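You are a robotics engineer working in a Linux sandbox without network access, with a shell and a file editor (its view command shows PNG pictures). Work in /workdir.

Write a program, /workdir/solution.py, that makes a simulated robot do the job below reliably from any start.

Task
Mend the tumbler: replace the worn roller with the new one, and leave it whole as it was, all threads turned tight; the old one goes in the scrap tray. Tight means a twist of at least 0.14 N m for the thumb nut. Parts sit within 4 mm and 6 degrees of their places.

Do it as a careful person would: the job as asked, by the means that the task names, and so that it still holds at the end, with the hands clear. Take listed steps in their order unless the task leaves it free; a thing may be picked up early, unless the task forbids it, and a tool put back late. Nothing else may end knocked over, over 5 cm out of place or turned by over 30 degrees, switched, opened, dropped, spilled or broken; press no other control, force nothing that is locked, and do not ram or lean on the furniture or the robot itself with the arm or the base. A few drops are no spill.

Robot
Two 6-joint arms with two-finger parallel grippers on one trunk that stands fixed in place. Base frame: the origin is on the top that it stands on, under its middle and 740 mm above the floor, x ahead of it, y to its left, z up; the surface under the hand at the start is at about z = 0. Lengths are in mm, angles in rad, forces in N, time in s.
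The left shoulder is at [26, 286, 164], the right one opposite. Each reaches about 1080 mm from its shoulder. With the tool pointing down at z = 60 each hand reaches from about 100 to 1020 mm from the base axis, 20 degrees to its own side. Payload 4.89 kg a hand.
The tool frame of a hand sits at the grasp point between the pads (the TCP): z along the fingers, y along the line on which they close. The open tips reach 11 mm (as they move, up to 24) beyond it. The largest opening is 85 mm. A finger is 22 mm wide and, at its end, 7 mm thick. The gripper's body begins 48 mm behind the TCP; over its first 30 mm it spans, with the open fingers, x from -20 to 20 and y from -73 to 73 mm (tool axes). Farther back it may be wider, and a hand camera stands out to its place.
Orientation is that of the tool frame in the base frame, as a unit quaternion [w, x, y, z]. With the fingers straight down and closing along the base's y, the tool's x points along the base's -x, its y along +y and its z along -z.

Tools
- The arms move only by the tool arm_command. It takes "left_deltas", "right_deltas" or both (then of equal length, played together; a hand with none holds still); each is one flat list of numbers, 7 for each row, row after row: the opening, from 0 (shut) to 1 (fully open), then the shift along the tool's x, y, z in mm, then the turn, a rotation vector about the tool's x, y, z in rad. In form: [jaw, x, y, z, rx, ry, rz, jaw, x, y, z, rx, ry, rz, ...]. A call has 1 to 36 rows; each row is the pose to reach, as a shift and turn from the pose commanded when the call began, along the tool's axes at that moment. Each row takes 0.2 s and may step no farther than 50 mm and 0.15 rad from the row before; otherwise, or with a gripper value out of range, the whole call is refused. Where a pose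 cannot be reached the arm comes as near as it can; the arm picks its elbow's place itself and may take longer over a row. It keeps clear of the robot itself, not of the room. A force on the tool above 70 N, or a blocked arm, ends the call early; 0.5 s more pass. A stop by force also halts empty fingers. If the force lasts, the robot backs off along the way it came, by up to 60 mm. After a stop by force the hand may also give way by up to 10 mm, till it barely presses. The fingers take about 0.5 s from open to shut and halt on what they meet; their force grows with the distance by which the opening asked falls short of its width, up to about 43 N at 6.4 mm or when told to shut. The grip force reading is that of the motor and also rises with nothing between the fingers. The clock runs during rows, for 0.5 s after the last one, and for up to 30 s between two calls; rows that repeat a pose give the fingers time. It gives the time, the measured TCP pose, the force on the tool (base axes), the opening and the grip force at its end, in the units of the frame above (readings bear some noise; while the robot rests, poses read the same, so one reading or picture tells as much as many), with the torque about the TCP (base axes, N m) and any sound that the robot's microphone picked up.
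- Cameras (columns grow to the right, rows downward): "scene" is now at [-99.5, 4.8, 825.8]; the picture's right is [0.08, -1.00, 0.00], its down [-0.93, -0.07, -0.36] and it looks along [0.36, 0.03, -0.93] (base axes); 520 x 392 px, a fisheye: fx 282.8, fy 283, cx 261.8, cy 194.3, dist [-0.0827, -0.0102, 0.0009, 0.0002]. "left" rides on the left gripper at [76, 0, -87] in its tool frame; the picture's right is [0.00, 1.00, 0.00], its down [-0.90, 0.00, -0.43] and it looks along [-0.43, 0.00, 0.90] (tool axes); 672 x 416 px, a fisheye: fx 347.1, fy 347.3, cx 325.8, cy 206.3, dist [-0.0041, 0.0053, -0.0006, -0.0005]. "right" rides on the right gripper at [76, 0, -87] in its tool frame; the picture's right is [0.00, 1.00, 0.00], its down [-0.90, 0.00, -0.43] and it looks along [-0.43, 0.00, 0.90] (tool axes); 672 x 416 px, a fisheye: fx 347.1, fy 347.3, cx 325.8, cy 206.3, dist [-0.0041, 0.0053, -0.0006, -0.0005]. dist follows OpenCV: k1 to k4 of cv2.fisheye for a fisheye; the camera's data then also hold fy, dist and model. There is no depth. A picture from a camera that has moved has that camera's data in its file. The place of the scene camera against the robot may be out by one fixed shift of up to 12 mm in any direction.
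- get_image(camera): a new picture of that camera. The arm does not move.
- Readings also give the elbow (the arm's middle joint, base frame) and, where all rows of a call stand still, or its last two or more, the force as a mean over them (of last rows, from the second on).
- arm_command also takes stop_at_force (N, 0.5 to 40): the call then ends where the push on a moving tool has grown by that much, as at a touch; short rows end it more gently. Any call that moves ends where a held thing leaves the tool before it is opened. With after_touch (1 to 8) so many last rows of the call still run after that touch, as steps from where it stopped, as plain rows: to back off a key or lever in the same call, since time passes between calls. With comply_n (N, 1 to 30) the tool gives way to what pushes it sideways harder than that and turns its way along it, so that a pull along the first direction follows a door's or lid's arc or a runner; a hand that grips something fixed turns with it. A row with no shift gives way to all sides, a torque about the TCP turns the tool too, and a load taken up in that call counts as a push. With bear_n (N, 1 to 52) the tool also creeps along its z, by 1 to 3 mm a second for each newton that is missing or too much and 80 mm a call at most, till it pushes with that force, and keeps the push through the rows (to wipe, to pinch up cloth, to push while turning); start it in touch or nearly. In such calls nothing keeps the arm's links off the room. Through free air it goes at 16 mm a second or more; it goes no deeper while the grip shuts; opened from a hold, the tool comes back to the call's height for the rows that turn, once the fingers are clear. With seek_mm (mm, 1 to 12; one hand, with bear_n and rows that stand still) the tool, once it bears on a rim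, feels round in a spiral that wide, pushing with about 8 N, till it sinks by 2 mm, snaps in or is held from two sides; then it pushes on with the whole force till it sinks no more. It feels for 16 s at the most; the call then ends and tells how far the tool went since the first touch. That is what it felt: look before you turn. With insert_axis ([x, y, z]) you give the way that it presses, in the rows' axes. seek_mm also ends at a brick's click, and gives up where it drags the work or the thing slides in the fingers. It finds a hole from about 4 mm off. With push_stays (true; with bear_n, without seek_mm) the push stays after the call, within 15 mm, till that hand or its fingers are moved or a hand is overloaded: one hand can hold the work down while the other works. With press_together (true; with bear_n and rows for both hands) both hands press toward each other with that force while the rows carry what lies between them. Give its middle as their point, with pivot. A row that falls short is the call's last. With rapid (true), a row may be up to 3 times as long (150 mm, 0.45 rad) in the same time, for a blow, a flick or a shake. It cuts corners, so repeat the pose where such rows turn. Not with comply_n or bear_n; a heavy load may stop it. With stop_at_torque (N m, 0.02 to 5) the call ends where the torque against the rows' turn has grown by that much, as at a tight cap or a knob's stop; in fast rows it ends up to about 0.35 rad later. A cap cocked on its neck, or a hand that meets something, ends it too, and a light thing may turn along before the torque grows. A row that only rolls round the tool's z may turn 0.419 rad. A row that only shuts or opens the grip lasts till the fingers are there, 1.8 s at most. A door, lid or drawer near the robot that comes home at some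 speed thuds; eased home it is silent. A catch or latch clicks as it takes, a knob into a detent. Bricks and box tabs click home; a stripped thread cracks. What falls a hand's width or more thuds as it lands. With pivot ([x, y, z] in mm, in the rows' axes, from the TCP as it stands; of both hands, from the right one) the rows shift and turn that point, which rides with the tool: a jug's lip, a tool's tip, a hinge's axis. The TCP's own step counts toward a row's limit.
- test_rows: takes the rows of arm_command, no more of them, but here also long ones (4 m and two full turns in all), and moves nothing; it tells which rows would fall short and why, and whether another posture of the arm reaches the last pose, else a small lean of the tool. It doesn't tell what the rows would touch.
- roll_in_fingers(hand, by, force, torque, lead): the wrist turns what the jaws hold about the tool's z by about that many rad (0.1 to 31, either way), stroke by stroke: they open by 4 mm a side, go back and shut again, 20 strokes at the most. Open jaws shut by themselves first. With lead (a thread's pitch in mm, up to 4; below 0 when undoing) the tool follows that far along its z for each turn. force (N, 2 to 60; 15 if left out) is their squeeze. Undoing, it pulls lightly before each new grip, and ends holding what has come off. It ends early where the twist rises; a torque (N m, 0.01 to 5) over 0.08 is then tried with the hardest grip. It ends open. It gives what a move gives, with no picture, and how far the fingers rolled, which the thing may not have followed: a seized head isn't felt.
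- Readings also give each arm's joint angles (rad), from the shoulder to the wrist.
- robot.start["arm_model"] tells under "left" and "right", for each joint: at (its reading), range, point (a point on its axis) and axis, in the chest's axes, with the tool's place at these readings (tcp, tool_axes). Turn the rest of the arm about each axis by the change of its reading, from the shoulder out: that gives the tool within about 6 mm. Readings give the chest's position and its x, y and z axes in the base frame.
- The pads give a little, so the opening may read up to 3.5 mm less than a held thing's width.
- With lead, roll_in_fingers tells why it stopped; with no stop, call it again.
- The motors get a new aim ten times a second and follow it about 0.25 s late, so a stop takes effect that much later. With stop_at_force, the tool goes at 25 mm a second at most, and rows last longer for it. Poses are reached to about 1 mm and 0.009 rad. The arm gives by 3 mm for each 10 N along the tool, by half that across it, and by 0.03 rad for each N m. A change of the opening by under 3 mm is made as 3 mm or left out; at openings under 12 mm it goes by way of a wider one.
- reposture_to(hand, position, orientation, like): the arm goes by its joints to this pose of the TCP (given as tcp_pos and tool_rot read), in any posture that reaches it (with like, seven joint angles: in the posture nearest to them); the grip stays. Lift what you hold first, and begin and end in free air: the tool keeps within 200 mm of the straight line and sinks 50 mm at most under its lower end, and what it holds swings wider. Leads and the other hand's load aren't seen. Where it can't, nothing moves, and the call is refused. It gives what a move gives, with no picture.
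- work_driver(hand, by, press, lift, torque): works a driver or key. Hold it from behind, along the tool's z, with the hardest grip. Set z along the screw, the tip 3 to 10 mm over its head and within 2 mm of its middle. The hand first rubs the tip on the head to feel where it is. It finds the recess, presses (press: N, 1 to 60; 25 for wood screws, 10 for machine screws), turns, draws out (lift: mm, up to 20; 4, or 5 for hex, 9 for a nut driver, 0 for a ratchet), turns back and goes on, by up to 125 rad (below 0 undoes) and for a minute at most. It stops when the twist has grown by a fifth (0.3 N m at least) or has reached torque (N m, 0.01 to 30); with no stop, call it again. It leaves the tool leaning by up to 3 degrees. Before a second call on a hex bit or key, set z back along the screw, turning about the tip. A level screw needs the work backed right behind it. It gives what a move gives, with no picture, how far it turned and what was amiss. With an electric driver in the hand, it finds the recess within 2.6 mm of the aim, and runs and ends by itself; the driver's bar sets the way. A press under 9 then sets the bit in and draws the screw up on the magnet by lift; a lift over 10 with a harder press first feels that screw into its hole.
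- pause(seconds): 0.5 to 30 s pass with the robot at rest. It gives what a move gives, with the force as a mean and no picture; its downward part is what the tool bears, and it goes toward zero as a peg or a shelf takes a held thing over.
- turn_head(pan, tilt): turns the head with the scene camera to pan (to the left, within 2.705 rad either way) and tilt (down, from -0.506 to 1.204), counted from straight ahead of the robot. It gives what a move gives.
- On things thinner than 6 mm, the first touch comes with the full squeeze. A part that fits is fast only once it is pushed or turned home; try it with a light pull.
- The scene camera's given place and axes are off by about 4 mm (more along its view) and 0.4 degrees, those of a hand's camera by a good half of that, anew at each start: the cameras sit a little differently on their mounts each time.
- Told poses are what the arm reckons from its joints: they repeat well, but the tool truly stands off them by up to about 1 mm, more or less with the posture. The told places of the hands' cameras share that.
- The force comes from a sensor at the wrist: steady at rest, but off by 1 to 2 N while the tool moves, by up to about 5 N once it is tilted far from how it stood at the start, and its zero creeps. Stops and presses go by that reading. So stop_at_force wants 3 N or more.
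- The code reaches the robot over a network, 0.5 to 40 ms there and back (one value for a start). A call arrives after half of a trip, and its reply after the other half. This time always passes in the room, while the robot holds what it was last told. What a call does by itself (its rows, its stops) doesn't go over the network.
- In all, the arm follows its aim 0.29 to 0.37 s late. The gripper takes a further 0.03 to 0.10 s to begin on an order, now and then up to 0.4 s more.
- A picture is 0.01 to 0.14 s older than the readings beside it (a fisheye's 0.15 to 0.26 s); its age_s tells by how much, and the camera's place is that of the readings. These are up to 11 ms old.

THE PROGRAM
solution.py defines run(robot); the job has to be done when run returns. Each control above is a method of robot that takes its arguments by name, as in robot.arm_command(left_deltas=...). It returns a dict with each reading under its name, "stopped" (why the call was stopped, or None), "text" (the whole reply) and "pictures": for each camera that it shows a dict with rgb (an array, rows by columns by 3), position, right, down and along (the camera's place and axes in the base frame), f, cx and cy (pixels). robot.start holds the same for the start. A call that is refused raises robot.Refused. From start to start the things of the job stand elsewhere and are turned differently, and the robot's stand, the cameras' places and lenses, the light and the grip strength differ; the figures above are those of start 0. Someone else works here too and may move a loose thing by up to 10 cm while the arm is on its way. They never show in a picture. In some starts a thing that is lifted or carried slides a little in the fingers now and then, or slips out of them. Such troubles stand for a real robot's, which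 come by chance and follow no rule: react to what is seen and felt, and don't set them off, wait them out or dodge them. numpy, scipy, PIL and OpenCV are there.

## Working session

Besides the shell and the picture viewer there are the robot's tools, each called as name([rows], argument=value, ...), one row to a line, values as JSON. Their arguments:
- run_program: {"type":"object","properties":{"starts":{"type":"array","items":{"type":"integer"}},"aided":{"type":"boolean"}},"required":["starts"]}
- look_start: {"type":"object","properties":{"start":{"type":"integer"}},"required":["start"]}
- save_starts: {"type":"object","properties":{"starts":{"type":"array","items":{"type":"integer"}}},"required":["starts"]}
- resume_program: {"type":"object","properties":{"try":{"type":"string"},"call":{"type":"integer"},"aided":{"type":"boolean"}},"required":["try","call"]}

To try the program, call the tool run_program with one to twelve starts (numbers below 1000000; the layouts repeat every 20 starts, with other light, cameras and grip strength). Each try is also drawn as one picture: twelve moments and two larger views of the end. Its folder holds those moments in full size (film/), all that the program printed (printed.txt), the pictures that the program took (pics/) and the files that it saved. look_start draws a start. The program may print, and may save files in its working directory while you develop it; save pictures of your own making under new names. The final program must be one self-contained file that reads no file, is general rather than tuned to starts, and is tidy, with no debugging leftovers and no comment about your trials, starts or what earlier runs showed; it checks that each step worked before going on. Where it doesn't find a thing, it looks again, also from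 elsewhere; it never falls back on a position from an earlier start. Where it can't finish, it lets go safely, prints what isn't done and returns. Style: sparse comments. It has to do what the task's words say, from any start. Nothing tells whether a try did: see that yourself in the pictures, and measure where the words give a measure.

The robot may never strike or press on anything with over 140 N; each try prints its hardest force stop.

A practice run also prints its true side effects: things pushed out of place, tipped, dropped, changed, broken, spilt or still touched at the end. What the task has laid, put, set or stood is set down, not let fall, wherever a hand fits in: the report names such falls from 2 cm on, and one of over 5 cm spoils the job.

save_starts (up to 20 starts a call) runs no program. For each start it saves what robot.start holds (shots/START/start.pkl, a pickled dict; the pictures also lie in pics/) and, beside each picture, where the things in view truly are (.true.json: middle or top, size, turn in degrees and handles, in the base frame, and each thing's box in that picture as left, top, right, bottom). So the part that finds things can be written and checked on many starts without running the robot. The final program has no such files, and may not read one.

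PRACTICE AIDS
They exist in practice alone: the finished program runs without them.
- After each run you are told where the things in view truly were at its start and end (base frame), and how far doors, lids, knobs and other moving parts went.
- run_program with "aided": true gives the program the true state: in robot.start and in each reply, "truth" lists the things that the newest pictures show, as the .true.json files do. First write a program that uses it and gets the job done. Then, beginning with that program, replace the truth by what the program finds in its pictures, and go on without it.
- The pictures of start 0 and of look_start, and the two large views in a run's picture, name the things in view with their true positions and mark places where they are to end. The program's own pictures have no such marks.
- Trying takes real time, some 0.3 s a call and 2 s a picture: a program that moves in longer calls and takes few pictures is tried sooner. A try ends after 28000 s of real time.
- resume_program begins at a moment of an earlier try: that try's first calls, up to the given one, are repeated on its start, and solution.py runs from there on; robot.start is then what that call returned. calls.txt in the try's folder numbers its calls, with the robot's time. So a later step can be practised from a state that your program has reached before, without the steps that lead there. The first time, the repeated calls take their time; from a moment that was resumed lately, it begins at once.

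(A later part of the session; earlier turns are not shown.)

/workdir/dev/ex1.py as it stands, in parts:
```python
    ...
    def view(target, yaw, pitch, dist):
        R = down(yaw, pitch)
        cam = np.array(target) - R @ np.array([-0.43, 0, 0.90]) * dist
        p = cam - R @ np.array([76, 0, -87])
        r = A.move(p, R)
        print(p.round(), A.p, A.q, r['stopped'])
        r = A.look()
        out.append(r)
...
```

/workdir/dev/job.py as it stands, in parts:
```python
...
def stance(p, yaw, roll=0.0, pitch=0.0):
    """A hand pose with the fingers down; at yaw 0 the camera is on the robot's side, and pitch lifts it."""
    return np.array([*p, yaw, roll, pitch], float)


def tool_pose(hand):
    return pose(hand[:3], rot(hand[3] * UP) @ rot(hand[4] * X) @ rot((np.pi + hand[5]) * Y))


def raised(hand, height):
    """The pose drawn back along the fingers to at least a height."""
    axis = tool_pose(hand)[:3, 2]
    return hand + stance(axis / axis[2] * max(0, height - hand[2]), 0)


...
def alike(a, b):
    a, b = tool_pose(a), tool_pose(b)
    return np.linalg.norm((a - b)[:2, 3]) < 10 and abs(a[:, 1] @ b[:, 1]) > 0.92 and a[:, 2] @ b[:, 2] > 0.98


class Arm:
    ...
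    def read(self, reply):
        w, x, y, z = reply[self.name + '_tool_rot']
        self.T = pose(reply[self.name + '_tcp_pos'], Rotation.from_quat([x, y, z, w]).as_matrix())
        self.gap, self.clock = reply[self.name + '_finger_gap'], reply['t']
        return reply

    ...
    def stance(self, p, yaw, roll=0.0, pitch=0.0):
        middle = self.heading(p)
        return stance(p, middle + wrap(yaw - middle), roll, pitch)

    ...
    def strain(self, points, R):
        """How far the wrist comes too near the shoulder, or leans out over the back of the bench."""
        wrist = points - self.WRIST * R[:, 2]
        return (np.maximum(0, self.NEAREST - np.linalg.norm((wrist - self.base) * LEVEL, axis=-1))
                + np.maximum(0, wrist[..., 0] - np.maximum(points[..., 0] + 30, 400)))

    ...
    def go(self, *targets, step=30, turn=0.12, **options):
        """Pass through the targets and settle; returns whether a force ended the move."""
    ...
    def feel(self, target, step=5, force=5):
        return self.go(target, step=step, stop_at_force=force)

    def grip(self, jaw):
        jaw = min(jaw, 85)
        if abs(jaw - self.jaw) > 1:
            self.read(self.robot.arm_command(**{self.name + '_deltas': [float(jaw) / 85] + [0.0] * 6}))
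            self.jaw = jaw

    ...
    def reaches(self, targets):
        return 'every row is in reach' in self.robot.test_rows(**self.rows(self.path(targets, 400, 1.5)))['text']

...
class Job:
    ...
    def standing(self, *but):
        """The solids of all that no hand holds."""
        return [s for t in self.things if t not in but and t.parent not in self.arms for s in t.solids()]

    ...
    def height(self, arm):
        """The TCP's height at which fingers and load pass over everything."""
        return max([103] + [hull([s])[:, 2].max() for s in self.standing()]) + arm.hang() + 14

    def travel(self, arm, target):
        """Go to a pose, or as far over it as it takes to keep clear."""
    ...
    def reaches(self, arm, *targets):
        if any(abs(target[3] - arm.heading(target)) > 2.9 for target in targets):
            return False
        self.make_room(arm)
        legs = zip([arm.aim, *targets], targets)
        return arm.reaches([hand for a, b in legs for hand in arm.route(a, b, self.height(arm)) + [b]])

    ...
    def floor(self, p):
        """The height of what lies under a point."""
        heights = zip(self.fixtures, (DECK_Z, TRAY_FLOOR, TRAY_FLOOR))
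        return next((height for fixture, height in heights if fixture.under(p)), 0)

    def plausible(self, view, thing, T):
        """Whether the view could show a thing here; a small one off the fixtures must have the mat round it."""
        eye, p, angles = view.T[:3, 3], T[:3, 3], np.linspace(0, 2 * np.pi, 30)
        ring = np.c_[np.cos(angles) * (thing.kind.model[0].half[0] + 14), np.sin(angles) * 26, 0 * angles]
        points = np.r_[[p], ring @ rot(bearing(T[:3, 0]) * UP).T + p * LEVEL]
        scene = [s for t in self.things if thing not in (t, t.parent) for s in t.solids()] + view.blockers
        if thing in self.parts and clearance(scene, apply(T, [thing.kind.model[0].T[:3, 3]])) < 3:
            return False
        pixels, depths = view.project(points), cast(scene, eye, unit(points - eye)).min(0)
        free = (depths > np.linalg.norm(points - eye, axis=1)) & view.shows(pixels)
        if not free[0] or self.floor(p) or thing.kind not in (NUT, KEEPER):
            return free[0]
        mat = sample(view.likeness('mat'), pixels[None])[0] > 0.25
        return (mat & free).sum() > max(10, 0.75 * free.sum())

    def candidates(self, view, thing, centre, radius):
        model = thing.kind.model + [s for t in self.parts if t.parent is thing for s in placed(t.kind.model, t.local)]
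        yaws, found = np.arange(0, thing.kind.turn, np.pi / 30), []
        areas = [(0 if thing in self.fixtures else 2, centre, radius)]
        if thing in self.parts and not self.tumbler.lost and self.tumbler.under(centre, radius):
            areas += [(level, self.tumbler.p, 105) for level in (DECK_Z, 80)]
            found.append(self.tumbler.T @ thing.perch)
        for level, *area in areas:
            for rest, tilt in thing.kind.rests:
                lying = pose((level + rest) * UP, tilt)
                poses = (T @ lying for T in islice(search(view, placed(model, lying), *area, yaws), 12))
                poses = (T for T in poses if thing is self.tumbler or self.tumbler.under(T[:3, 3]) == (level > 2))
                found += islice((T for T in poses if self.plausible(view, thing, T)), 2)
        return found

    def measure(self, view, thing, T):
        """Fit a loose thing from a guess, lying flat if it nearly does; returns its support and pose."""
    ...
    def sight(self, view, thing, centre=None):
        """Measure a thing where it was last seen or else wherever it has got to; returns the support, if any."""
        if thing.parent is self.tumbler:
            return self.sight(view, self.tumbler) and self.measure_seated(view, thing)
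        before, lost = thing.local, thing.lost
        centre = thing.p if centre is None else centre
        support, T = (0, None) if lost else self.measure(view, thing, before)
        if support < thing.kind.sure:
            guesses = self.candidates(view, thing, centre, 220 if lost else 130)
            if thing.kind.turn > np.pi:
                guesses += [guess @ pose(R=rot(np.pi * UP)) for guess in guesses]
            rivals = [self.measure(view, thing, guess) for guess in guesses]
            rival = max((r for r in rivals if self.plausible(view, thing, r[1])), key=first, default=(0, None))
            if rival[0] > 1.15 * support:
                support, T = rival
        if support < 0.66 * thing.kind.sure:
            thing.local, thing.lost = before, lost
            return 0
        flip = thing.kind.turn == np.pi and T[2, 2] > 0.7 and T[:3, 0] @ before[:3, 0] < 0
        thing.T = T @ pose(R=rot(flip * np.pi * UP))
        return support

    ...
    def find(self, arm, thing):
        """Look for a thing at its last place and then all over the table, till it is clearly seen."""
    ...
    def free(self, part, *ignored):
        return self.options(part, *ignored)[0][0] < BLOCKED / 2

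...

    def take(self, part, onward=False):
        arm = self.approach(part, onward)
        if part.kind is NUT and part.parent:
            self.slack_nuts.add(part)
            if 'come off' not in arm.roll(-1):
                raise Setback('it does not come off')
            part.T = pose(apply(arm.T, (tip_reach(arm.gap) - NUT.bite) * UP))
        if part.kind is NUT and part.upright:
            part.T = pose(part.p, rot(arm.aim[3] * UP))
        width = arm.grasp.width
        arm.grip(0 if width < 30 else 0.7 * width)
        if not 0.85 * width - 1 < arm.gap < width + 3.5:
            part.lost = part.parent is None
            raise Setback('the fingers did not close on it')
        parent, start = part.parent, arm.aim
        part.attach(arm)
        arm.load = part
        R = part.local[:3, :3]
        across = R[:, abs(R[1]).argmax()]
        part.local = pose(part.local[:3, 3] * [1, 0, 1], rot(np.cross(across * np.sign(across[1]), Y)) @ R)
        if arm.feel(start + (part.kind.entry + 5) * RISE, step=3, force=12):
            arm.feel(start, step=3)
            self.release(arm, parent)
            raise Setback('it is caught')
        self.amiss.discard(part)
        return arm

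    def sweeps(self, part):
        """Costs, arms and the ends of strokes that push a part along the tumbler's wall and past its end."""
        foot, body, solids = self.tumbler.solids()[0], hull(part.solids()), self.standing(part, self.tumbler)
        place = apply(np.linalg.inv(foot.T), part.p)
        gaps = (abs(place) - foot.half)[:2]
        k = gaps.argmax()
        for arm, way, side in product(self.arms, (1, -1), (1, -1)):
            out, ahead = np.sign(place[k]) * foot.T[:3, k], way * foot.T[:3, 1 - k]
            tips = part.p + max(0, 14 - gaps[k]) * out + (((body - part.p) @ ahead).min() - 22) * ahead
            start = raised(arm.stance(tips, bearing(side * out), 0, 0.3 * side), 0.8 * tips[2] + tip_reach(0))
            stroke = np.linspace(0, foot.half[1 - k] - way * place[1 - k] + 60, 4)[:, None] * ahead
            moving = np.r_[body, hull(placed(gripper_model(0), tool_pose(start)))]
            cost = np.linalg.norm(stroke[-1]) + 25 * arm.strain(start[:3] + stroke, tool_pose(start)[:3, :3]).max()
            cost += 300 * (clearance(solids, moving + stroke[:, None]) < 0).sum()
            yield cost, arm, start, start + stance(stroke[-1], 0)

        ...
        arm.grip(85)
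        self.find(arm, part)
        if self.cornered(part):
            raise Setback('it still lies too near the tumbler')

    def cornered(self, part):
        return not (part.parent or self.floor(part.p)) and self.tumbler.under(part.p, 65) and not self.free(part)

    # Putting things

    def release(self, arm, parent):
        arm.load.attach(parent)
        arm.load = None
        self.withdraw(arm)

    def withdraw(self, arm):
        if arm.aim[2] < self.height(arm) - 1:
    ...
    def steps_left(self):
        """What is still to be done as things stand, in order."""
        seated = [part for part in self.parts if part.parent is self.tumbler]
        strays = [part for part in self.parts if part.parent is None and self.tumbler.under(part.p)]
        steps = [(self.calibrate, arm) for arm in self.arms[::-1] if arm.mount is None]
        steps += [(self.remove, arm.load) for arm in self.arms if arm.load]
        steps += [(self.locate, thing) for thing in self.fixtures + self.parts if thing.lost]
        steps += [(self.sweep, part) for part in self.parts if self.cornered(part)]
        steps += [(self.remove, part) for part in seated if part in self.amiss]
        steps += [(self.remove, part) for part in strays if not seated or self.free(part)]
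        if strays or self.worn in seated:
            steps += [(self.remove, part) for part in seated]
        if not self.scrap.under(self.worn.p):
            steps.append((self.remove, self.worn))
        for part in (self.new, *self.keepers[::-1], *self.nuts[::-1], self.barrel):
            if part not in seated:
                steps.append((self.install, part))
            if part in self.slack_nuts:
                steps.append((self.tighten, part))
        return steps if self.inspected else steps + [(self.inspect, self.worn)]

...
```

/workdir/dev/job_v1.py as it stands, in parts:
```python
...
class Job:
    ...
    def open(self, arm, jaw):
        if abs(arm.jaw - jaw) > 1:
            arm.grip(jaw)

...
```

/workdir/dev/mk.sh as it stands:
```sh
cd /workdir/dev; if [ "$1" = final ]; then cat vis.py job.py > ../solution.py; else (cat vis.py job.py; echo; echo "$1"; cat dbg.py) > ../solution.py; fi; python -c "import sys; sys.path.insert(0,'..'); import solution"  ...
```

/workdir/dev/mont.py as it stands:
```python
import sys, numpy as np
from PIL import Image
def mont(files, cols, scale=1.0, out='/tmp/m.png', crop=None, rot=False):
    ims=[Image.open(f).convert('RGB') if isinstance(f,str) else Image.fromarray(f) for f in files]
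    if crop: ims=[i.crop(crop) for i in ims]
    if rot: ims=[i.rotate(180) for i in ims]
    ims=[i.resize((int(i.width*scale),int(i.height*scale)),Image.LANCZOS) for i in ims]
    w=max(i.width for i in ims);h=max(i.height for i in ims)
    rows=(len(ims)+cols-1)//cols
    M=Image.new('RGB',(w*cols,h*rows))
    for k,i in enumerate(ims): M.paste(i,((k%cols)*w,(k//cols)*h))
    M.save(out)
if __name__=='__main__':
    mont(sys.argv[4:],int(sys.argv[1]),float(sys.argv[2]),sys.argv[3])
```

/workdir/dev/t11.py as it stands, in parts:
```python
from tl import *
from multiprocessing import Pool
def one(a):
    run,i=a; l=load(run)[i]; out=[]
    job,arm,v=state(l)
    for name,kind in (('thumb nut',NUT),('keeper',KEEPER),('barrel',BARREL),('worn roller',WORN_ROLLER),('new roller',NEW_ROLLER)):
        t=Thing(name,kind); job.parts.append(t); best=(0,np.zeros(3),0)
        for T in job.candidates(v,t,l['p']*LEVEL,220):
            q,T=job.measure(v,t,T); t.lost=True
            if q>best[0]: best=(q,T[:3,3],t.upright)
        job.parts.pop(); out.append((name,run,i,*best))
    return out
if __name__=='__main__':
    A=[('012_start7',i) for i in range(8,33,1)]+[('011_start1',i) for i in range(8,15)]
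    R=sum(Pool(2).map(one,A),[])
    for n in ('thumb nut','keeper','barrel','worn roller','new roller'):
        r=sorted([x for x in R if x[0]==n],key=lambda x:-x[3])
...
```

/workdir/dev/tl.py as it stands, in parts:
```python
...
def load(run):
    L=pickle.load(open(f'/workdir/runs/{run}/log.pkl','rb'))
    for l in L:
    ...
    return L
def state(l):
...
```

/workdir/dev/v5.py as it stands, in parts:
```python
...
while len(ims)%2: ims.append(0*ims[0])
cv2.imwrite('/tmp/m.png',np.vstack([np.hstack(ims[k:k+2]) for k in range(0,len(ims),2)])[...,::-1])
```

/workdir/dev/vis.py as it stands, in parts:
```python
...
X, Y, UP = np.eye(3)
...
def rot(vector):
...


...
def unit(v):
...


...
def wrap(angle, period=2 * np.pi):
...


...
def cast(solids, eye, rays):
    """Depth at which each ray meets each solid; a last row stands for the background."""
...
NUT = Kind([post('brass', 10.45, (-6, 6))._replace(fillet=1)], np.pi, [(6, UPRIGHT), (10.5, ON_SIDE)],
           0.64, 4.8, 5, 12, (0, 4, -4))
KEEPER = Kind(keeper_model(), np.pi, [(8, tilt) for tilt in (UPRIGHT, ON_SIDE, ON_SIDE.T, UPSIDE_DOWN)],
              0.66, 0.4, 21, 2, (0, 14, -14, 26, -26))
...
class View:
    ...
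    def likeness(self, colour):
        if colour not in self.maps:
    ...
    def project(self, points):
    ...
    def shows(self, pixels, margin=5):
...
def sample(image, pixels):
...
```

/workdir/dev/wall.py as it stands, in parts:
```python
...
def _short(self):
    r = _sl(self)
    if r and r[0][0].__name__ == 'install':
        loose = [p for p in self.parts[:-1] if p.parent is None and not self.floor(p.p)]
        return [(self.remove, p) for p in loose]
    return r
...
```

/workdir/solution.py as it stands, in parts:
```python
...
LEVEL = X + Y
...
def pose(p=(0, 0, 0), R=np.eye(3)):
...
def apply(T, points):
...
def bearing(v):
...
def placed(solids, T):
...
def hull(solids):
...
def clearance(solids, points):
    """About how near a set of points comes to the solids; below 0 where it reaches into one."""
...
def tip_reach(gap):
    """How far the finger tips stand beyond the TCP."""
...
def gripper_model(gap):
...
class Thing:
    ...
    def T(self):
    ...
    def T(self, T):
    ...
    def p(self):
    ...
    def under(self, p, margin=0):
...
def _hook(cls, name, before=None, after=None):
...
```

```bash
cd /workdir/runs; for s in 0 3 12; do echo $s; grep -A3 "== sweep\|INJECTED" 025_start$s/out.txt | grep -v "Stopped\|^--\|release at\|put at the wall\|sight tumbler\|== remove" | sed 's/row .*//; s/ tilt.*//' | cut -c1-110 | tail -14; done; echo 15; grep "==\|: " 025_start15/out.txt | grep -v "|" | cut -c1-60 | tr '\n' ';'
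```

```text
0
  462 #18 sight thumb nut False q [0.03, 0.03, '..', 19, 0.16] [349.9 -23.6   6. ] err [-94.1   6.4 -91. ] 0
  462 #19 sight thumb nut True q [0.06, 0.71, '..', 15, 0.71] [448.8  70.    6. ] err [-0.2  1.   0. ] 0
INJECTED wall thumb nut 1 -1 [348.9 -46.1   0. ]
   699 r [310.4  -6.   24.6] f [-0.2  0.2  1. ] gap 21.2 | 
724 == sweep thumb nut
  756 #22 sight thumb nut False q [0.07, 0.07, '..', 9, 0.13] [340.3 -36.9   6. ] err [-112.7 -101.9   -0. ] 0
  760 #23 sight thumb nut False q [0.02, 0.01, '..', 21, 0.21] [340.3 -36.9   6. ] err [-112.7 -101.9   -0. ] 
  760 #24 sight thumb nut True q [0.06, 0.76, '..', 15, 0.79] [465.7  83.3   6. ] err [-0.3  1.3 -0. ] 0
INJECTED wall keeper 1 -1 [371.9 -23.2   0. ]
   790 r [334.9  14.7  31.8] f [-0.8  0.2  1.3] gap 16.1 | 
824 == sweep keeper
  864 #27 sight keeper False q [0.06, 0.06, '..', 29, 0.45] [359.3 -14.8   8. ] err [-85.7  15.2 -75. ] 80
  874 #28 sight keeper False q [0.05, 0.04, '..', 39, 0.47] [359.3 -14.8   8. ] err [-85.7  15.2 -75. ] 80
  874 #29 sight keeper False q [0.16, 0.45, '..', 27, 0.45] [359.3 -14.8   8. ] err [-85.7  15.2 -75. ] 80
3
   416 r [209.4  -8.6  29.3] f [ 0.7  1.4 -1.8] gap 0.0 | 
  420 #17 sight thumb nut True q [0.07, 0.07, '..', 15, 0.8] [224.1  11.7   6. ] err [ 0.1 -0.3 -0. ] 0
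sweep thumb nut: it still lies too near the tumbler
420 == sweep thumb nut
  442 #18 sight thumb nut True q [0.01, 0.01, '..', 19, 0.82] [233.9  71.3   6. ] err [-0.1 -0.7 -0. ] 0
INJECTED wall thumb nut 1 -1 [226.6 -44.5   0. ]
   658 r [171.5 -36.1  25.4] f [-0.9 -0.5  0.2] gap 21.1 | 
   678 r [187.9 -38.8  29.1] f [-0.9  2.  -1.6] gap 0.0 | 
682 == sweep thumb nut
   701 r [202.7 -57.5  29.5] f [-0.2  1.8 -2.1] gap 0.0 | 
  705 #21 sight thumb nut True q [0.85, 0.8] [216.6 -36.5   6. ] err [-0.4 -0.5 -0. ] 0
sweep thumb nut: it still lies too near the tumbler
705 == sweep thumb nut
714 == sweep thumb nut
12
440 == sweep thumb nut
  469 #20 sight thumb nut True q [0.06, 0.06, '..', 19, 0.77] [173.2 134.    6. ] err [-1.8 -1.  -0. ] 0
INJECTED wall thumb nut 1 1 [192.9   0.7  -0. ]
   681 r [246.6  12.2  24.9] f [-0.5 -0.1 -0.4] gap 21.2 | 
717 == sweep thumb nut
  749 #23 sight thumb nut True q [0.06, 0.07, '..', 15, 0.55] [166.3  75.9  91.2] err [ -6.7 -57.1  85.2] 0
INJECTED wall keeper 1 1 [193.4 -12.4  -0. ]
   776 r [245.6  -1.5  32. ] f [-0.1  0.2 -0.2] gap 15.8 | 
833 == sweep keeper
  871 #28 sight keeper False q [0.11, 0.1, '..', 37, 0.35] [210.5  -9.    8. ] err [ 85.5 -58.  -75. ] 88
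  880 #29 sight keeper True q [0.1, 0.1, '..', 35, 0.76] [ 212.8 -139.4    8. ] err [ 1.8 -1.4  0. ] 1
sweep keeper: it still lies too near the tumbler
880 == sweep keeper
895 == sweep keeper
15
5 == calibrate left;32 == calibrate right;48 == locate parts tray;54 == locate scrap tray;59 == locate new roller;62 == remove barrel;remove barrel: put at the wall;118 == locate barrel;127 == sweep barrel;sweep barrel: it still lies too near the tumbler;149 == sweep barrel;sweep barrel: it still lies too near the tumbler;168 == sweep barrel;sweep barrel: it still lies too near the tumbler;187 == sweep barrel;205 == remove thumb nut;458 == remove thumb nut;692 == remove keeper;736 == remove keeper;remove keeper: put at the wall;784 == locate keeper;810 == sweep keeper;sweep keeper: it still lies too near the tumbler;839 == sweep keeper;sweep keeper: it still lies too near the tumbler;864 == sweep keeper;sweep keeper: it still lies too near the tumbler;885 == sweep keeper;1133 == remove worn roller;remove worn roller: it does not come to rest in the tray;1185 == remove worn roller;remove worn roller: it does not come to rest in the tray;1200 == remove worn roller;remove worn roller: it does not come to rest in the tray;1214 == remove worn roller;remove worn roller: it does not come to rest in the tray;1229 == remove worn roller;1253 == install new roller;remove barrel: the fingers met something;1271 == install new roller;remove barrel: the fingers met something;1285 == install new roller;remove barrel: the fingers met something;1299 == install new roller;remove barrel: the fingers met something;1313 == install new roller;1358 == install new roller;remove keeper: the fingers met something;1376 == install new roller;remove keeper: the fingers met something;1393 == install new roller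;remove keeper: it does not keep still;1456 == install new roller;1523 == install new roller;
```

```bash
cd /workdir/dev; python - <<'E'
j=open('job.py').read()
def rep(s,a,b):
    assert s.count(a)==1,(s.count(a),a); return s.replace(a,b)
a=j.index("    def sweeps(self, part):"); b=j.index("    # Putting things")
j=j[:a]+j[b:]
new='''    def strokes(self, part):
        """Costs, arms and end poses of strokes that push a part along the tumbler's wall and past its end."""
        foot, body, solids = self.tumbler.solids()[0], hull(part.solids()), self.standing(part, self.tumbler)
        place = apply(np.linalg.inv(foot.T), part.p)
        gaps = (abs(place) - foot.half)[:2]
        k = gaps.argmax()
        for arm, way in product(self.arms, (1, -1)):
            out, ahead = np.sign(place[k]) * foot.T[:3, k], way * foot.T[:3, 1 - k]
            tips = part.p + max(0, 15 - gaps[k]) * out + (((body - part.p) @ ahead).min() - 18) * ahead
            start = arm.stance(tips, bearing(-out), 0.25 * np.cross(ahead, out)[2], -0.2)
            start = raised(start, 0.7 * tips[2] + tip_reach(0))
            stroke = np.linspace(0, foot.half[1 - k] - way * place[1 - k] + 55, 4)[:, None] * (ahead + 0.15 * out)
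            moving = np.r_[body, hull(placed(gripper_model(0), tool_pose(start)))]
            cost = np.linalg.norm(stroke[-1]) + 25 * arm.strain(start[:3] + stroke, tool_pose(start)[:3, :3]).max()
            cost += 300 * (clearance(solids, moving + stroke[:, None]) < 0).sum()
            yield cost, arm, start, start + stance(stroke[-1], 0)

    def sweep(self, part):
        """Push out a part that lies too near the tumbler to be gripped."""
        for _, arm, start, end in sorted(self.strokes(part), key=first):
            if not any(alike(start, old) for old in self.failed) and self.reaches(arm, start, end):
                self.failed.append(start)
                self.travel(arm, start)
                arm.grip(0)
                if not arm.feel(start):
                    arm.feel(end, force=10)
                    part.T = pose((arm.aim - start)[:3] * LEVEL) @ part.T
                arm.go(raised(arm.aim, self.height(arm)), step=15)
                arm.grip(85)
                part.lost = True
                return self.find(arm, part)

'''
j=rep(j,"    def take(self, part, onward=False):\n",new+"""    def take(self, part, onward=False):
        if self.tumbler.under(part.p, 60) and not self.floor(part.p) and not self.free(part):
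            self.sweep(part)
""")
j=rep(j,"        steps += [(self.sweep, part) for part in self.parts if self.cornered(part)]\n","")
open('job.py','w').write(j)
w=open('wall.py').read()
a=w.index("    if r and r[0][0]")
w=w[:a]+'''    loose = [p for p in self.parts[:-1] if p.parent is None and not self.floor(p.p) and not p.lost]
    if loose and r and r[0][0].__name__ != 'locate' and not any(a.load for a in self.arms): return [(self.remove, loose[0])]
    return [] if r and r[0][0].__name__ == 'install' else r
Job.steps_left = _short
_hook(Job, 'sweep', before=lambda s, p: print('  SWEEP', p.name, p.p))
'''
open('wall.py','w').write(w)
E
sh mk.sh "WALL=['barrel','thumb nut','thumb nut','keeper','keeper','worn roller']; TIME_LIMIT=1800"; cat wall.py >> ../solution.py; cd ..; python -c "import solution"; grep -n -A14 "1133 == remove worn" runs/025_start15/out.txt | cut -c1-150; grep "sight scrap" runs/025_start15/out.txt | cut -c1-150
```

```text
1298 ../solution.py
117:1133 == remove worn roller
118-  1148 #49 sight tumbler True q [0.57] [234.  -68.5  -0.3] err [ 0.7  0.7 -0.3] 1 tilt 0/0
119-  1148 #49 sight worn roller True q [0.57] [ -0.3 -22.2  70.2] err [ 0.3 -0.2 -0. ] 0 tilt 0/0
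120-  #49 around worn roller left [] yaw 1.30 [ 0.   3.1  0.   0.  20.   0. ] err [ 0.3 -0.2 -0. ] 0 tilt 0/0
121-  took [-0.2 -0.  15.8] gap 19.6
122-no wall spot
123-  1174 #50 sight scrap tray True q [0.6] [405.7 164.1   0. ] err [ -0.3 -18.9   0. ] 1 tilt 0/0
124-   1185 l [405.5 163.8  58.3] f [ 0.   0.9 -0.8] gap 19.6 | row 21 (left): the force on the tool changed 
125-remove worn roller: it does not come to rest in the tray
126-1185 == remove worn roller
127-  1191 #51 sight scrap tray True q [0.53] [405.7 161.    0.1] err [ -0.3 -21.    0.1] 1 tilt 0/0
128-   1200 l [406.4 161.4  57.7] f [-0.2  0.4 -0.7] gap 19.6 | row 21 (left): the force on the tool changed 
129-remove worn roller: it does not come to rest in the tray
130-1200 == remove worn roller
131-  1207 #52 sight scrap tray True q [0.51] [406.3 161.2   0.1] err [ -0.7 -20.8   0.1] 1 tilt 0/0
  59 #9 sight scrap tray True q [0.7, 0.39] [401.5 165.5  -0.8] err [ 0.5  0.5 -0.8] 1 tilt 0/0
  1174 #50 sight scrap tray True q [0.6] [405.7 164.1   0. ] err [ -0.3 -18.9   0. ] 1 tilt 0/0
  1191 #51 sight scrap tray True q [0.53] [405.7 161.    0.1] err [ -0.3 -21.    0.1] 1 tilt 0/0
  1207 #52 sight scrap tray True q [0.51] [406.3 161.2   0.1] err [ -0.7 -20.8   0.1] 1 tilt 0/0
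  1220 #53 sight scrap tray True q [0.52] [406.2 164.2   0. ] err [ -0.8 -17.8   0. ] 1 tilt 0/0
  1236 #54 sight scrap tray True q [0.53] [406.7 167.2   0. ] err [ -0.3 -14.8   0. ] 1 tilt 0/0
```

```bash
cd /workdir/dev; cat > t23.py <<'E'
from tl import *
import re,glob,time,collections
rng=np.random.default_rng(int(sys.argv[2])); names=sys.argv[1].split(','); N=int(sys.argv[3])
cases=collections.defaultdict(list)
for f in sorted(glob.glob('/workdir/runs/01[57]*/out.txt')+glob.glob('/workdir/runs/02[23]*/out.txt')):
    for m in re.finditer(r'#(\d+) sight ([a-z ]+) True .*err \[([^\]]*)\]',open(f).read()):
        if abs(np.array(m[3].split(),float)).max()<2.5: cases[m[2]].append((f.split('/')[-2],int(m[1])))
for name in names:
    bad=[];n=0;miss=0;t0=time.process_time()
    for k in rng.permutation(len(cases[name])):
        run,i=cases[name][k]; L=pickle.load(open(f'/workdir/runs/{run}/log.pkl','rb')); l=L[i]; l['rgb']=cv2.imdecode(l['rgb'],1)
        job,arm,v=state(l); t=min((t for t in job.fixtures+job.parts if t.name==name),key=lambda t:np.linalg.norm((t.p-l['p'])[:2]))
        if t.lost or t.parent is not None or not t.upright: continue
        q0=job.sight(v,t); T0=t.T
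        a=rng.uniform(0,7); d=rng.choice([8,12,16,20,25,30,40,60]); t.T=pose(t.p+d*np.array([np.cos(a),np.sin(a),0]),rot(rng.normal()*.05*UP)@T0[:3,:3])
        q=job.sight(v,t); e=np.linalg.norm(t.p-T0[:3,3]); n+=1
        if not q: miss+=1
        elif e>3: bad.append('%s:%d d%d e%.0f q%.2f/%.2f'%(run,i,d,e,q,q0))
        if n>=N: break
    print(name,n,'miss',miss,'bad',len(bad),bad[:8],'%.1fs'%((time.process_time()-t0)/n),flush=True)
E
export OMP_NUM_THREADS=1 OPENBLAS_NUM_THREADS=1; (timeout 560 python t23.py "scrap tray,parts tray,tumbler" 0 50 & timeout 560 python t23.py "barrel,new roller,keeper,thumb nut" 0 40; wait)
```

```text
Traceback (most recent call last):
  File "/workdir/dev/t23.py", line 11, in <module>
    run,i=cases[name][k]; L=pickle.load(open(f'/workdir/runs/{run}/log.pkl','rb')); l=L[i]; l['rgb']=cv2.imdecode(l['rgb'],1)
                                        ~~~~^^^^^^^^^^^^^^^^^^^^^^^^^^^^^^^^^^^^^
FileNotFoundError: [Errno 2] No such file or directory: '/workdir/runs/015_start8/log.pkl'
Traceback (most recent call last):
  File "/workdir/dev/t23.py", line 11, in <module>
    run,i=cases[name][k]; L=pickle.load(open(f'/workdir/runs/{run}/log.pkl','rb')); l=L[i]; l['rgb']=cv2.imdecode(l['rgb'],1)
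                                        ~~~~^^^^^^^^^^^^^^^^^^^^^^^^^^^^^^^^^^^^^
FileNotFoundError: [Errno 2] No such file or directory: '/workdir/runs/015_start8/log.pkl'
```

```bash
cd /workdir/dev; sed -i "s/^    for m in re.finditer/    if not __import__('os').path.exists(f.replace('out.txt','log.pkl')): continue\n    for m in re.finditer/" t23.py
export OMP_NUM_THREADS=1 OPENBLAS_NUM_THREADS=1; (timeout 560 python t23.py "scrap tray,parts tray,tumbler" 0 50 & timeout 560 python t23.py "barrel,new roller,keeper,thumb nut" 0 40; wait)
```

```text
scrap tray 50 miss 7 bad 9 ['022_start10:36 d25 e20 q0.33/0.58', '022_start0:45 d20 e16 q0.52/0.77', '022_start19:40 d16 e15 q0.55/0.75', '023_start7:27 d40 e65 q0.49/0.70', '022_start14:37 d16 e11 q0.54/0.66', '022_start14:30 d60 e79 q0.34/0.55', '022_start7:29 d60 e79 q0.42/0.72', '022_start19:27 d20 e13 q0.47/0.61'] 0.7s
barrel 40 miss 0 bad 0 [] 1.7s
parts tray 50 miss 6 bad 12 ['015_start9:23 d60 e63 q0.32/0.58', '022_start14:12 d25 e10 q0.56/0.72', '017_start9:37 d40 e15 q0.37/0.56', '023_start14:18 d25 e13 q0.45/0.68', '023_start12:24 d30 e29 q0.36/0.58', '023_start19:24 d16 e11 q0.44/0.43', '022_start19:21 d20 e13 q0.48/0.68', '023_start1:24 d16 e12 q0.37/0.61'] 0.8s
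new roller 24 miss 0 bad 0 [] 2.5s
tumbler 50 miss 2 bad 0 [] 3.1s
keeper 40 miss 0 bad 2 ['022_start10:56 d16 e57 q0.90/0.87', '022_start1:63 d25 e5 q0.70/0.62'] 6.2s
thumb nut 40 miss 0 bad 3 ['015_start15:56 d60 e5 q0.72/0.72', '015_start13:16 d30 e5 q0.82/0.77', '023_start17:16 d20 e5 q0.74/0.72'] 1.5s
```

```bash
cd /workdir/dev; cat > t24.py <<'E'
import pickle,glob,numpy as np
np.set_printoptions(suppress=True,precision=0)
n=0
for f in sorted(glob.glob('/workdir/runs/*/log.pkl')):
    try: L=pickle.load(open(f,'rb'))
    except Exception: continue
    if not isinstance(L,list) or not L or not isinstance(L[0],dict) or not any(l.get('truth') for l in L): continue
    n+=1; last={}
    for i,l in enumerate(L):
        for x in l.get('truth') or []:
            if 'centre' not in x or x['name'] not in ('scrap tray','steel parts tray','rock tumbler base','new roller','roller cradle'): continue
            c=np.array(x['centre']); k=x['name']
            if k in last and np.linalg.norm(c-last[k][0])>7 and abs(c[2]-last[k][0][2])<8 and c[2]<55: print(f.split('/')[-2],i,l.get('tag'),k,last[k][0],c-last[k][0],round(x['yaw']-last[k][1]))
            last[k]=c,x['yaw']
print(n)
E
python t24.py | tail -40
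```

```text
015_start14 26 locate worn roller scrap tray [375. 184.  14.] [2. 7. 0.] -1
022_start1 47 locate new roller new roller [162. 110.  17.] [ 43. -25.   1.] 33
023_start0 31 locate new roller new roller [219.  15.  12.] [109. -40.   0.] -38
023_start1 31 locate new roller new roller [162. 110.  17.] [ 60. -39.   1.] 32
025_start0 17 sweep thumb nut scrap tray [401. 165.  14.] [ 1. 12.  0.] 4
025_start12 28 sweep keeper steel parts tray [ 301. -295.    7.] [ 4. -9.  0.] 0
025_start15 32 sweep keeper scrap tray [401. 165.  14.] [ 5. 18.  0.] -1
025_start15 65 install new roller scrap tray [407. 181.  14.] [ 0. -8.  0.] -1
66
```

```bash
cd /workdir/dev; python - <<'E'
j=open('job.py').read()
def rep(s,a,b):
    assert s.count(a)==1,(s.count(a),a); return s.replace(a,b)
a=j.index("    def plausible(self"); b=j.index("    def candidates(")
j=j[:a]+'''    def plausible(self, view, thing, T):
        """Whether the view could show a thing here; a small one off the fixtures must have the mat round it."""
        eye, p, body = view.T[:3, 3], T[:3, 3], placed(thing.kind.model[:1], T)
        scene = [s for t in self.things if thing not in (t, t.parent) for s in t.solids()] + view.blockers

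        def in_sight(points):
            depths = cast(scene, eye, unit(points - eye)).min(0)
            return (depths > np.linalg.norm(points - eye, axis=1)) & view.shows(view.project(points))

        if thing in self.fixtures:
            return in_sight(hull(body)).mean() > 0.35
        if clearance(scene, body[0].T[None, :3, 3]) < 3 or not in_sight(p[None]):
            return False
        if self.floor(p) or thing.kind not in (NUT, KEEPER):
            return True
        angles = np.linspace(0, 2 * np.pi, 30)
        ring = np.c_[np.cos(angles) * (body[0].half[0] + 14), np.sin(angles) * 26, 0 * angles]
        ring = ring @ rot(bearing(T[:3, 0]) * UP).T + p * LEVEL
        mat, seen = sample(view.likeness('mat'), view.project(ring)[None])[0] > 0.25, in_sight(ring)
        return (mat & seen).sum() > max(10, 0.76 * seen.sum())

'''+j[b:]
j=rep(j,"        if support < thing.kind.sure:\n            guesses","        if support < thing.kind.sure or thing in (self.tray, self.scrap):\n            guesses")
open('job.py','w').write(j)
E
export OMP_NUM_THREADS=1 OPENBLAS_NUM_THREADS=1; (timeout 560 python t23.py "scrap tray" 0 100 & timeout 560 python t23.py "parts tray" 0 100; wait)
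```

```text
scrap tray 100 miss 0 bad 0 [] 1.3s
parts tray 100 miss 0 bad 32 ['023_start7:21 d20 e7 q0.40/0.62', '023_start7:52 d16 e9 q0.34/0.51', '022_start12:15 d40 e13 q0.43/0.65', '022_start14:15 d30 e12 q0.44/0.63', '022_start1:18 d40 e12 q0.44/0.68', '023_start14:67 d16 e7 q0.45/0.64', '022_start1:15 d40 e13 q0.44/0.68', '023_start0:79 d40 e7 q0.46/0.63'] 1.5s
```

```bash
cd /workdir/dev; cat > t25.py <<'E'
from tl import *
ims=[]
for a in sys.argv[1:]:
    run,i=a.split(':'); l=load(run)[int(i)]; job,arm,v=state(l); t=job.tray
    q,T0=job.measure(v,t,t.T); print(a,'%.2f'%q,end=' ')
    for g in job.candidates(v,t,t.p,130):
        q,T=job.measure(v,t,g); print('|',(np.linalg.inv(T0)@g)[:2,3].round(),'%.0f'%np.degrees(wrap(bearing(g[:3,0])-bearing(T0[:3,0]),np.pi)),'->',(np.linalg.inv(T0)@T)[:2,3].round(),'%.2f'%q,end=' ')
    print(); ims.append(np.hstack([l['rgb'],np.repeat((v.likeness('steel')*255).astype(np.uint8)[...,None],3,2)]))
cv2.imwrite('/tmp/m.png',cv2.resize(np.vstack(ims[:3]),None,fx=.7,fy=.7)[...,::-1])
E
python t25.py 023_start7:21 022_start12:15 023_start14:67 022_start14:15 022_start1:18 023_start0:79 023_start7:52
```

```text
023_start7:21 0.62 | [-12.  -0.] 0 -> [-12.   0.] 0.39 | [-104.   -0.] 0 -> [-93.  -0.] 0.24 
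022_start12:15 0.65 | [-12.   0.] -0 -> [-13.   0.] 0.43 | [-104.    0.] -0 -> [-94.   0.] 0.31 
023_start14:67 0.64 | [-4. -4.] -0 -> [0. 0.] 0.64 | [ 1. 88.] 90 -> [ 3. 83.] 0.23 
022_start14:15 0.63 | [-12.  -0.] 0 -> [-8. -0.] 0.44 | [-104.   -0.] 0 -> [-96.   0.] 0.30 
022_start1:18 0.68 | [-16.   0.] -1 -> [-12.  -0.] 0.44 | [76. -1.] -1 -> [72. -0.] 0.23 
023_start0:79 0.63 | [-12.   0.] -0 -> [-7.  0.] 0.46 | [-104.    0.] -0 -> [-96.   0.] 0.31 
023_start7:52 0.51 | [-24.  16.] -89 -> [-15.  16.] 0.38 | [-30. 108.] -89 -> [-27.  99.] 0.05 
```

View /tmp/m.png

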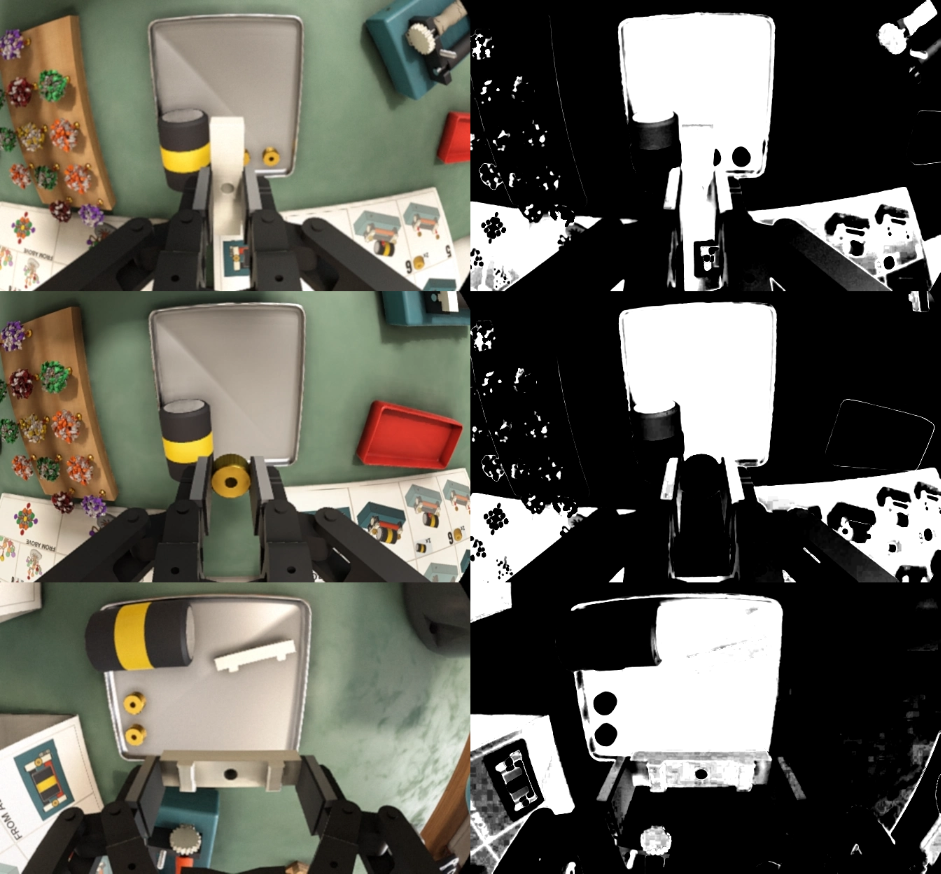

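```bash
cd /workdir/dev; python - <<'E'
j=open('job.py').read()
def rep(s,a,b):
    assert s.count(a)==1,(s.count(a),a); return s.replace(a,b)
j=rep(j,"""            if thing.kind.turn > np.pi:
                guesses += [guess @ pose(R=rot(np.pi * UP)) for guess in guesses]
""","""            if thing.kind.turn > np.pi:
                guesses += [guess @ pose(R=rot(np.pi * UP)) for guess in guesses]
            if thing is self.tray:
                guesses += [guess @ pose(12 * way) for guess in guesses[:1] for way in (X, -X, Y, -Y)]
""")
open('job.py','w').write(j)
E
export OMP_NUM_THREADS=1 OPENBLAS_NUM_THREADS=1; (timeout 560 python t23.py "parts tray" 1 100 & timeout 560 python t23.py "parts tray" 0 100; wait); ls ../shots | wc -l; ls t*.py | tr '\n' ' '; grep -l "shoulders\|scene" t*.py
```

```text
parts tray 100 miss 0 bad 5 ['023_start7:52 d16 e9 q0.34/0.51', '023_start12:24 d30 e3 q0.63/0.58', '023_start17:52 d25 e11 q0.49/0.54', '022_start19:24 d40 e7 q0.46/0.43', '023_start19:41 d60 e27 q0.36/0.40'] 2.3s
parts tray 100 miss 1 bad 5 ['022_start12:71 d16 e5 q0.55/0.65', '022_start12:21 d20 e5 q0.61/0.66', '015_start9:23 d30 e13 q0.52/0.58', '015_start9:49 d16 e13 q0.53/0.58', '023_start17:52 d20 e7 q0.38/0.54'] 2.5s
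20
t1.py t10.py t11.py t12.py t13.py t14.py t15.py t16.py t17.py t18.py t19.py t2.py t20.py t21.py t22.py t23.py t24.py t25.py t3.py t4.py t5.py t6.py t7.py t8.py t9.py tl.py tv.py t1.py
t12.py
t2.py
```

```bash
cd /workdir/dev; cat t12.py; ls ../runs/*/pics/*scene*.png | wc -l; ls ../runs/025_start0/pics | head -5
```

```text
from tl import *
import glob
from multiprocessing import Pool
print(cv2.imencode('.webp',START['pictures']['scene']['rgb'],[cv2.IMWRITE_WEBP_QUALITY,97])[1].shape)
from t11 import one
if __name__=='__main__':
    for r in sum(Pool(2).map(one,[('012_start7',12),('011_start1',9),('012_start7',24),('012_start7',25)]),[]):
        if r[3]>.3: print(r)
54
000_left.json
000_left.png
000_right.json
000_right.png
000_scene.json
```

```bash
cd /workdir/dev; sh mk.sh "WALL=['barrel','thumb nut','thumb nut','keeper','keeper','worn roller']; TIME_LIMIT=1800"; cat wall.py >> ../solution.py; cd ..; python -c "import solution"
```

```text
1306 ../solution.py
```

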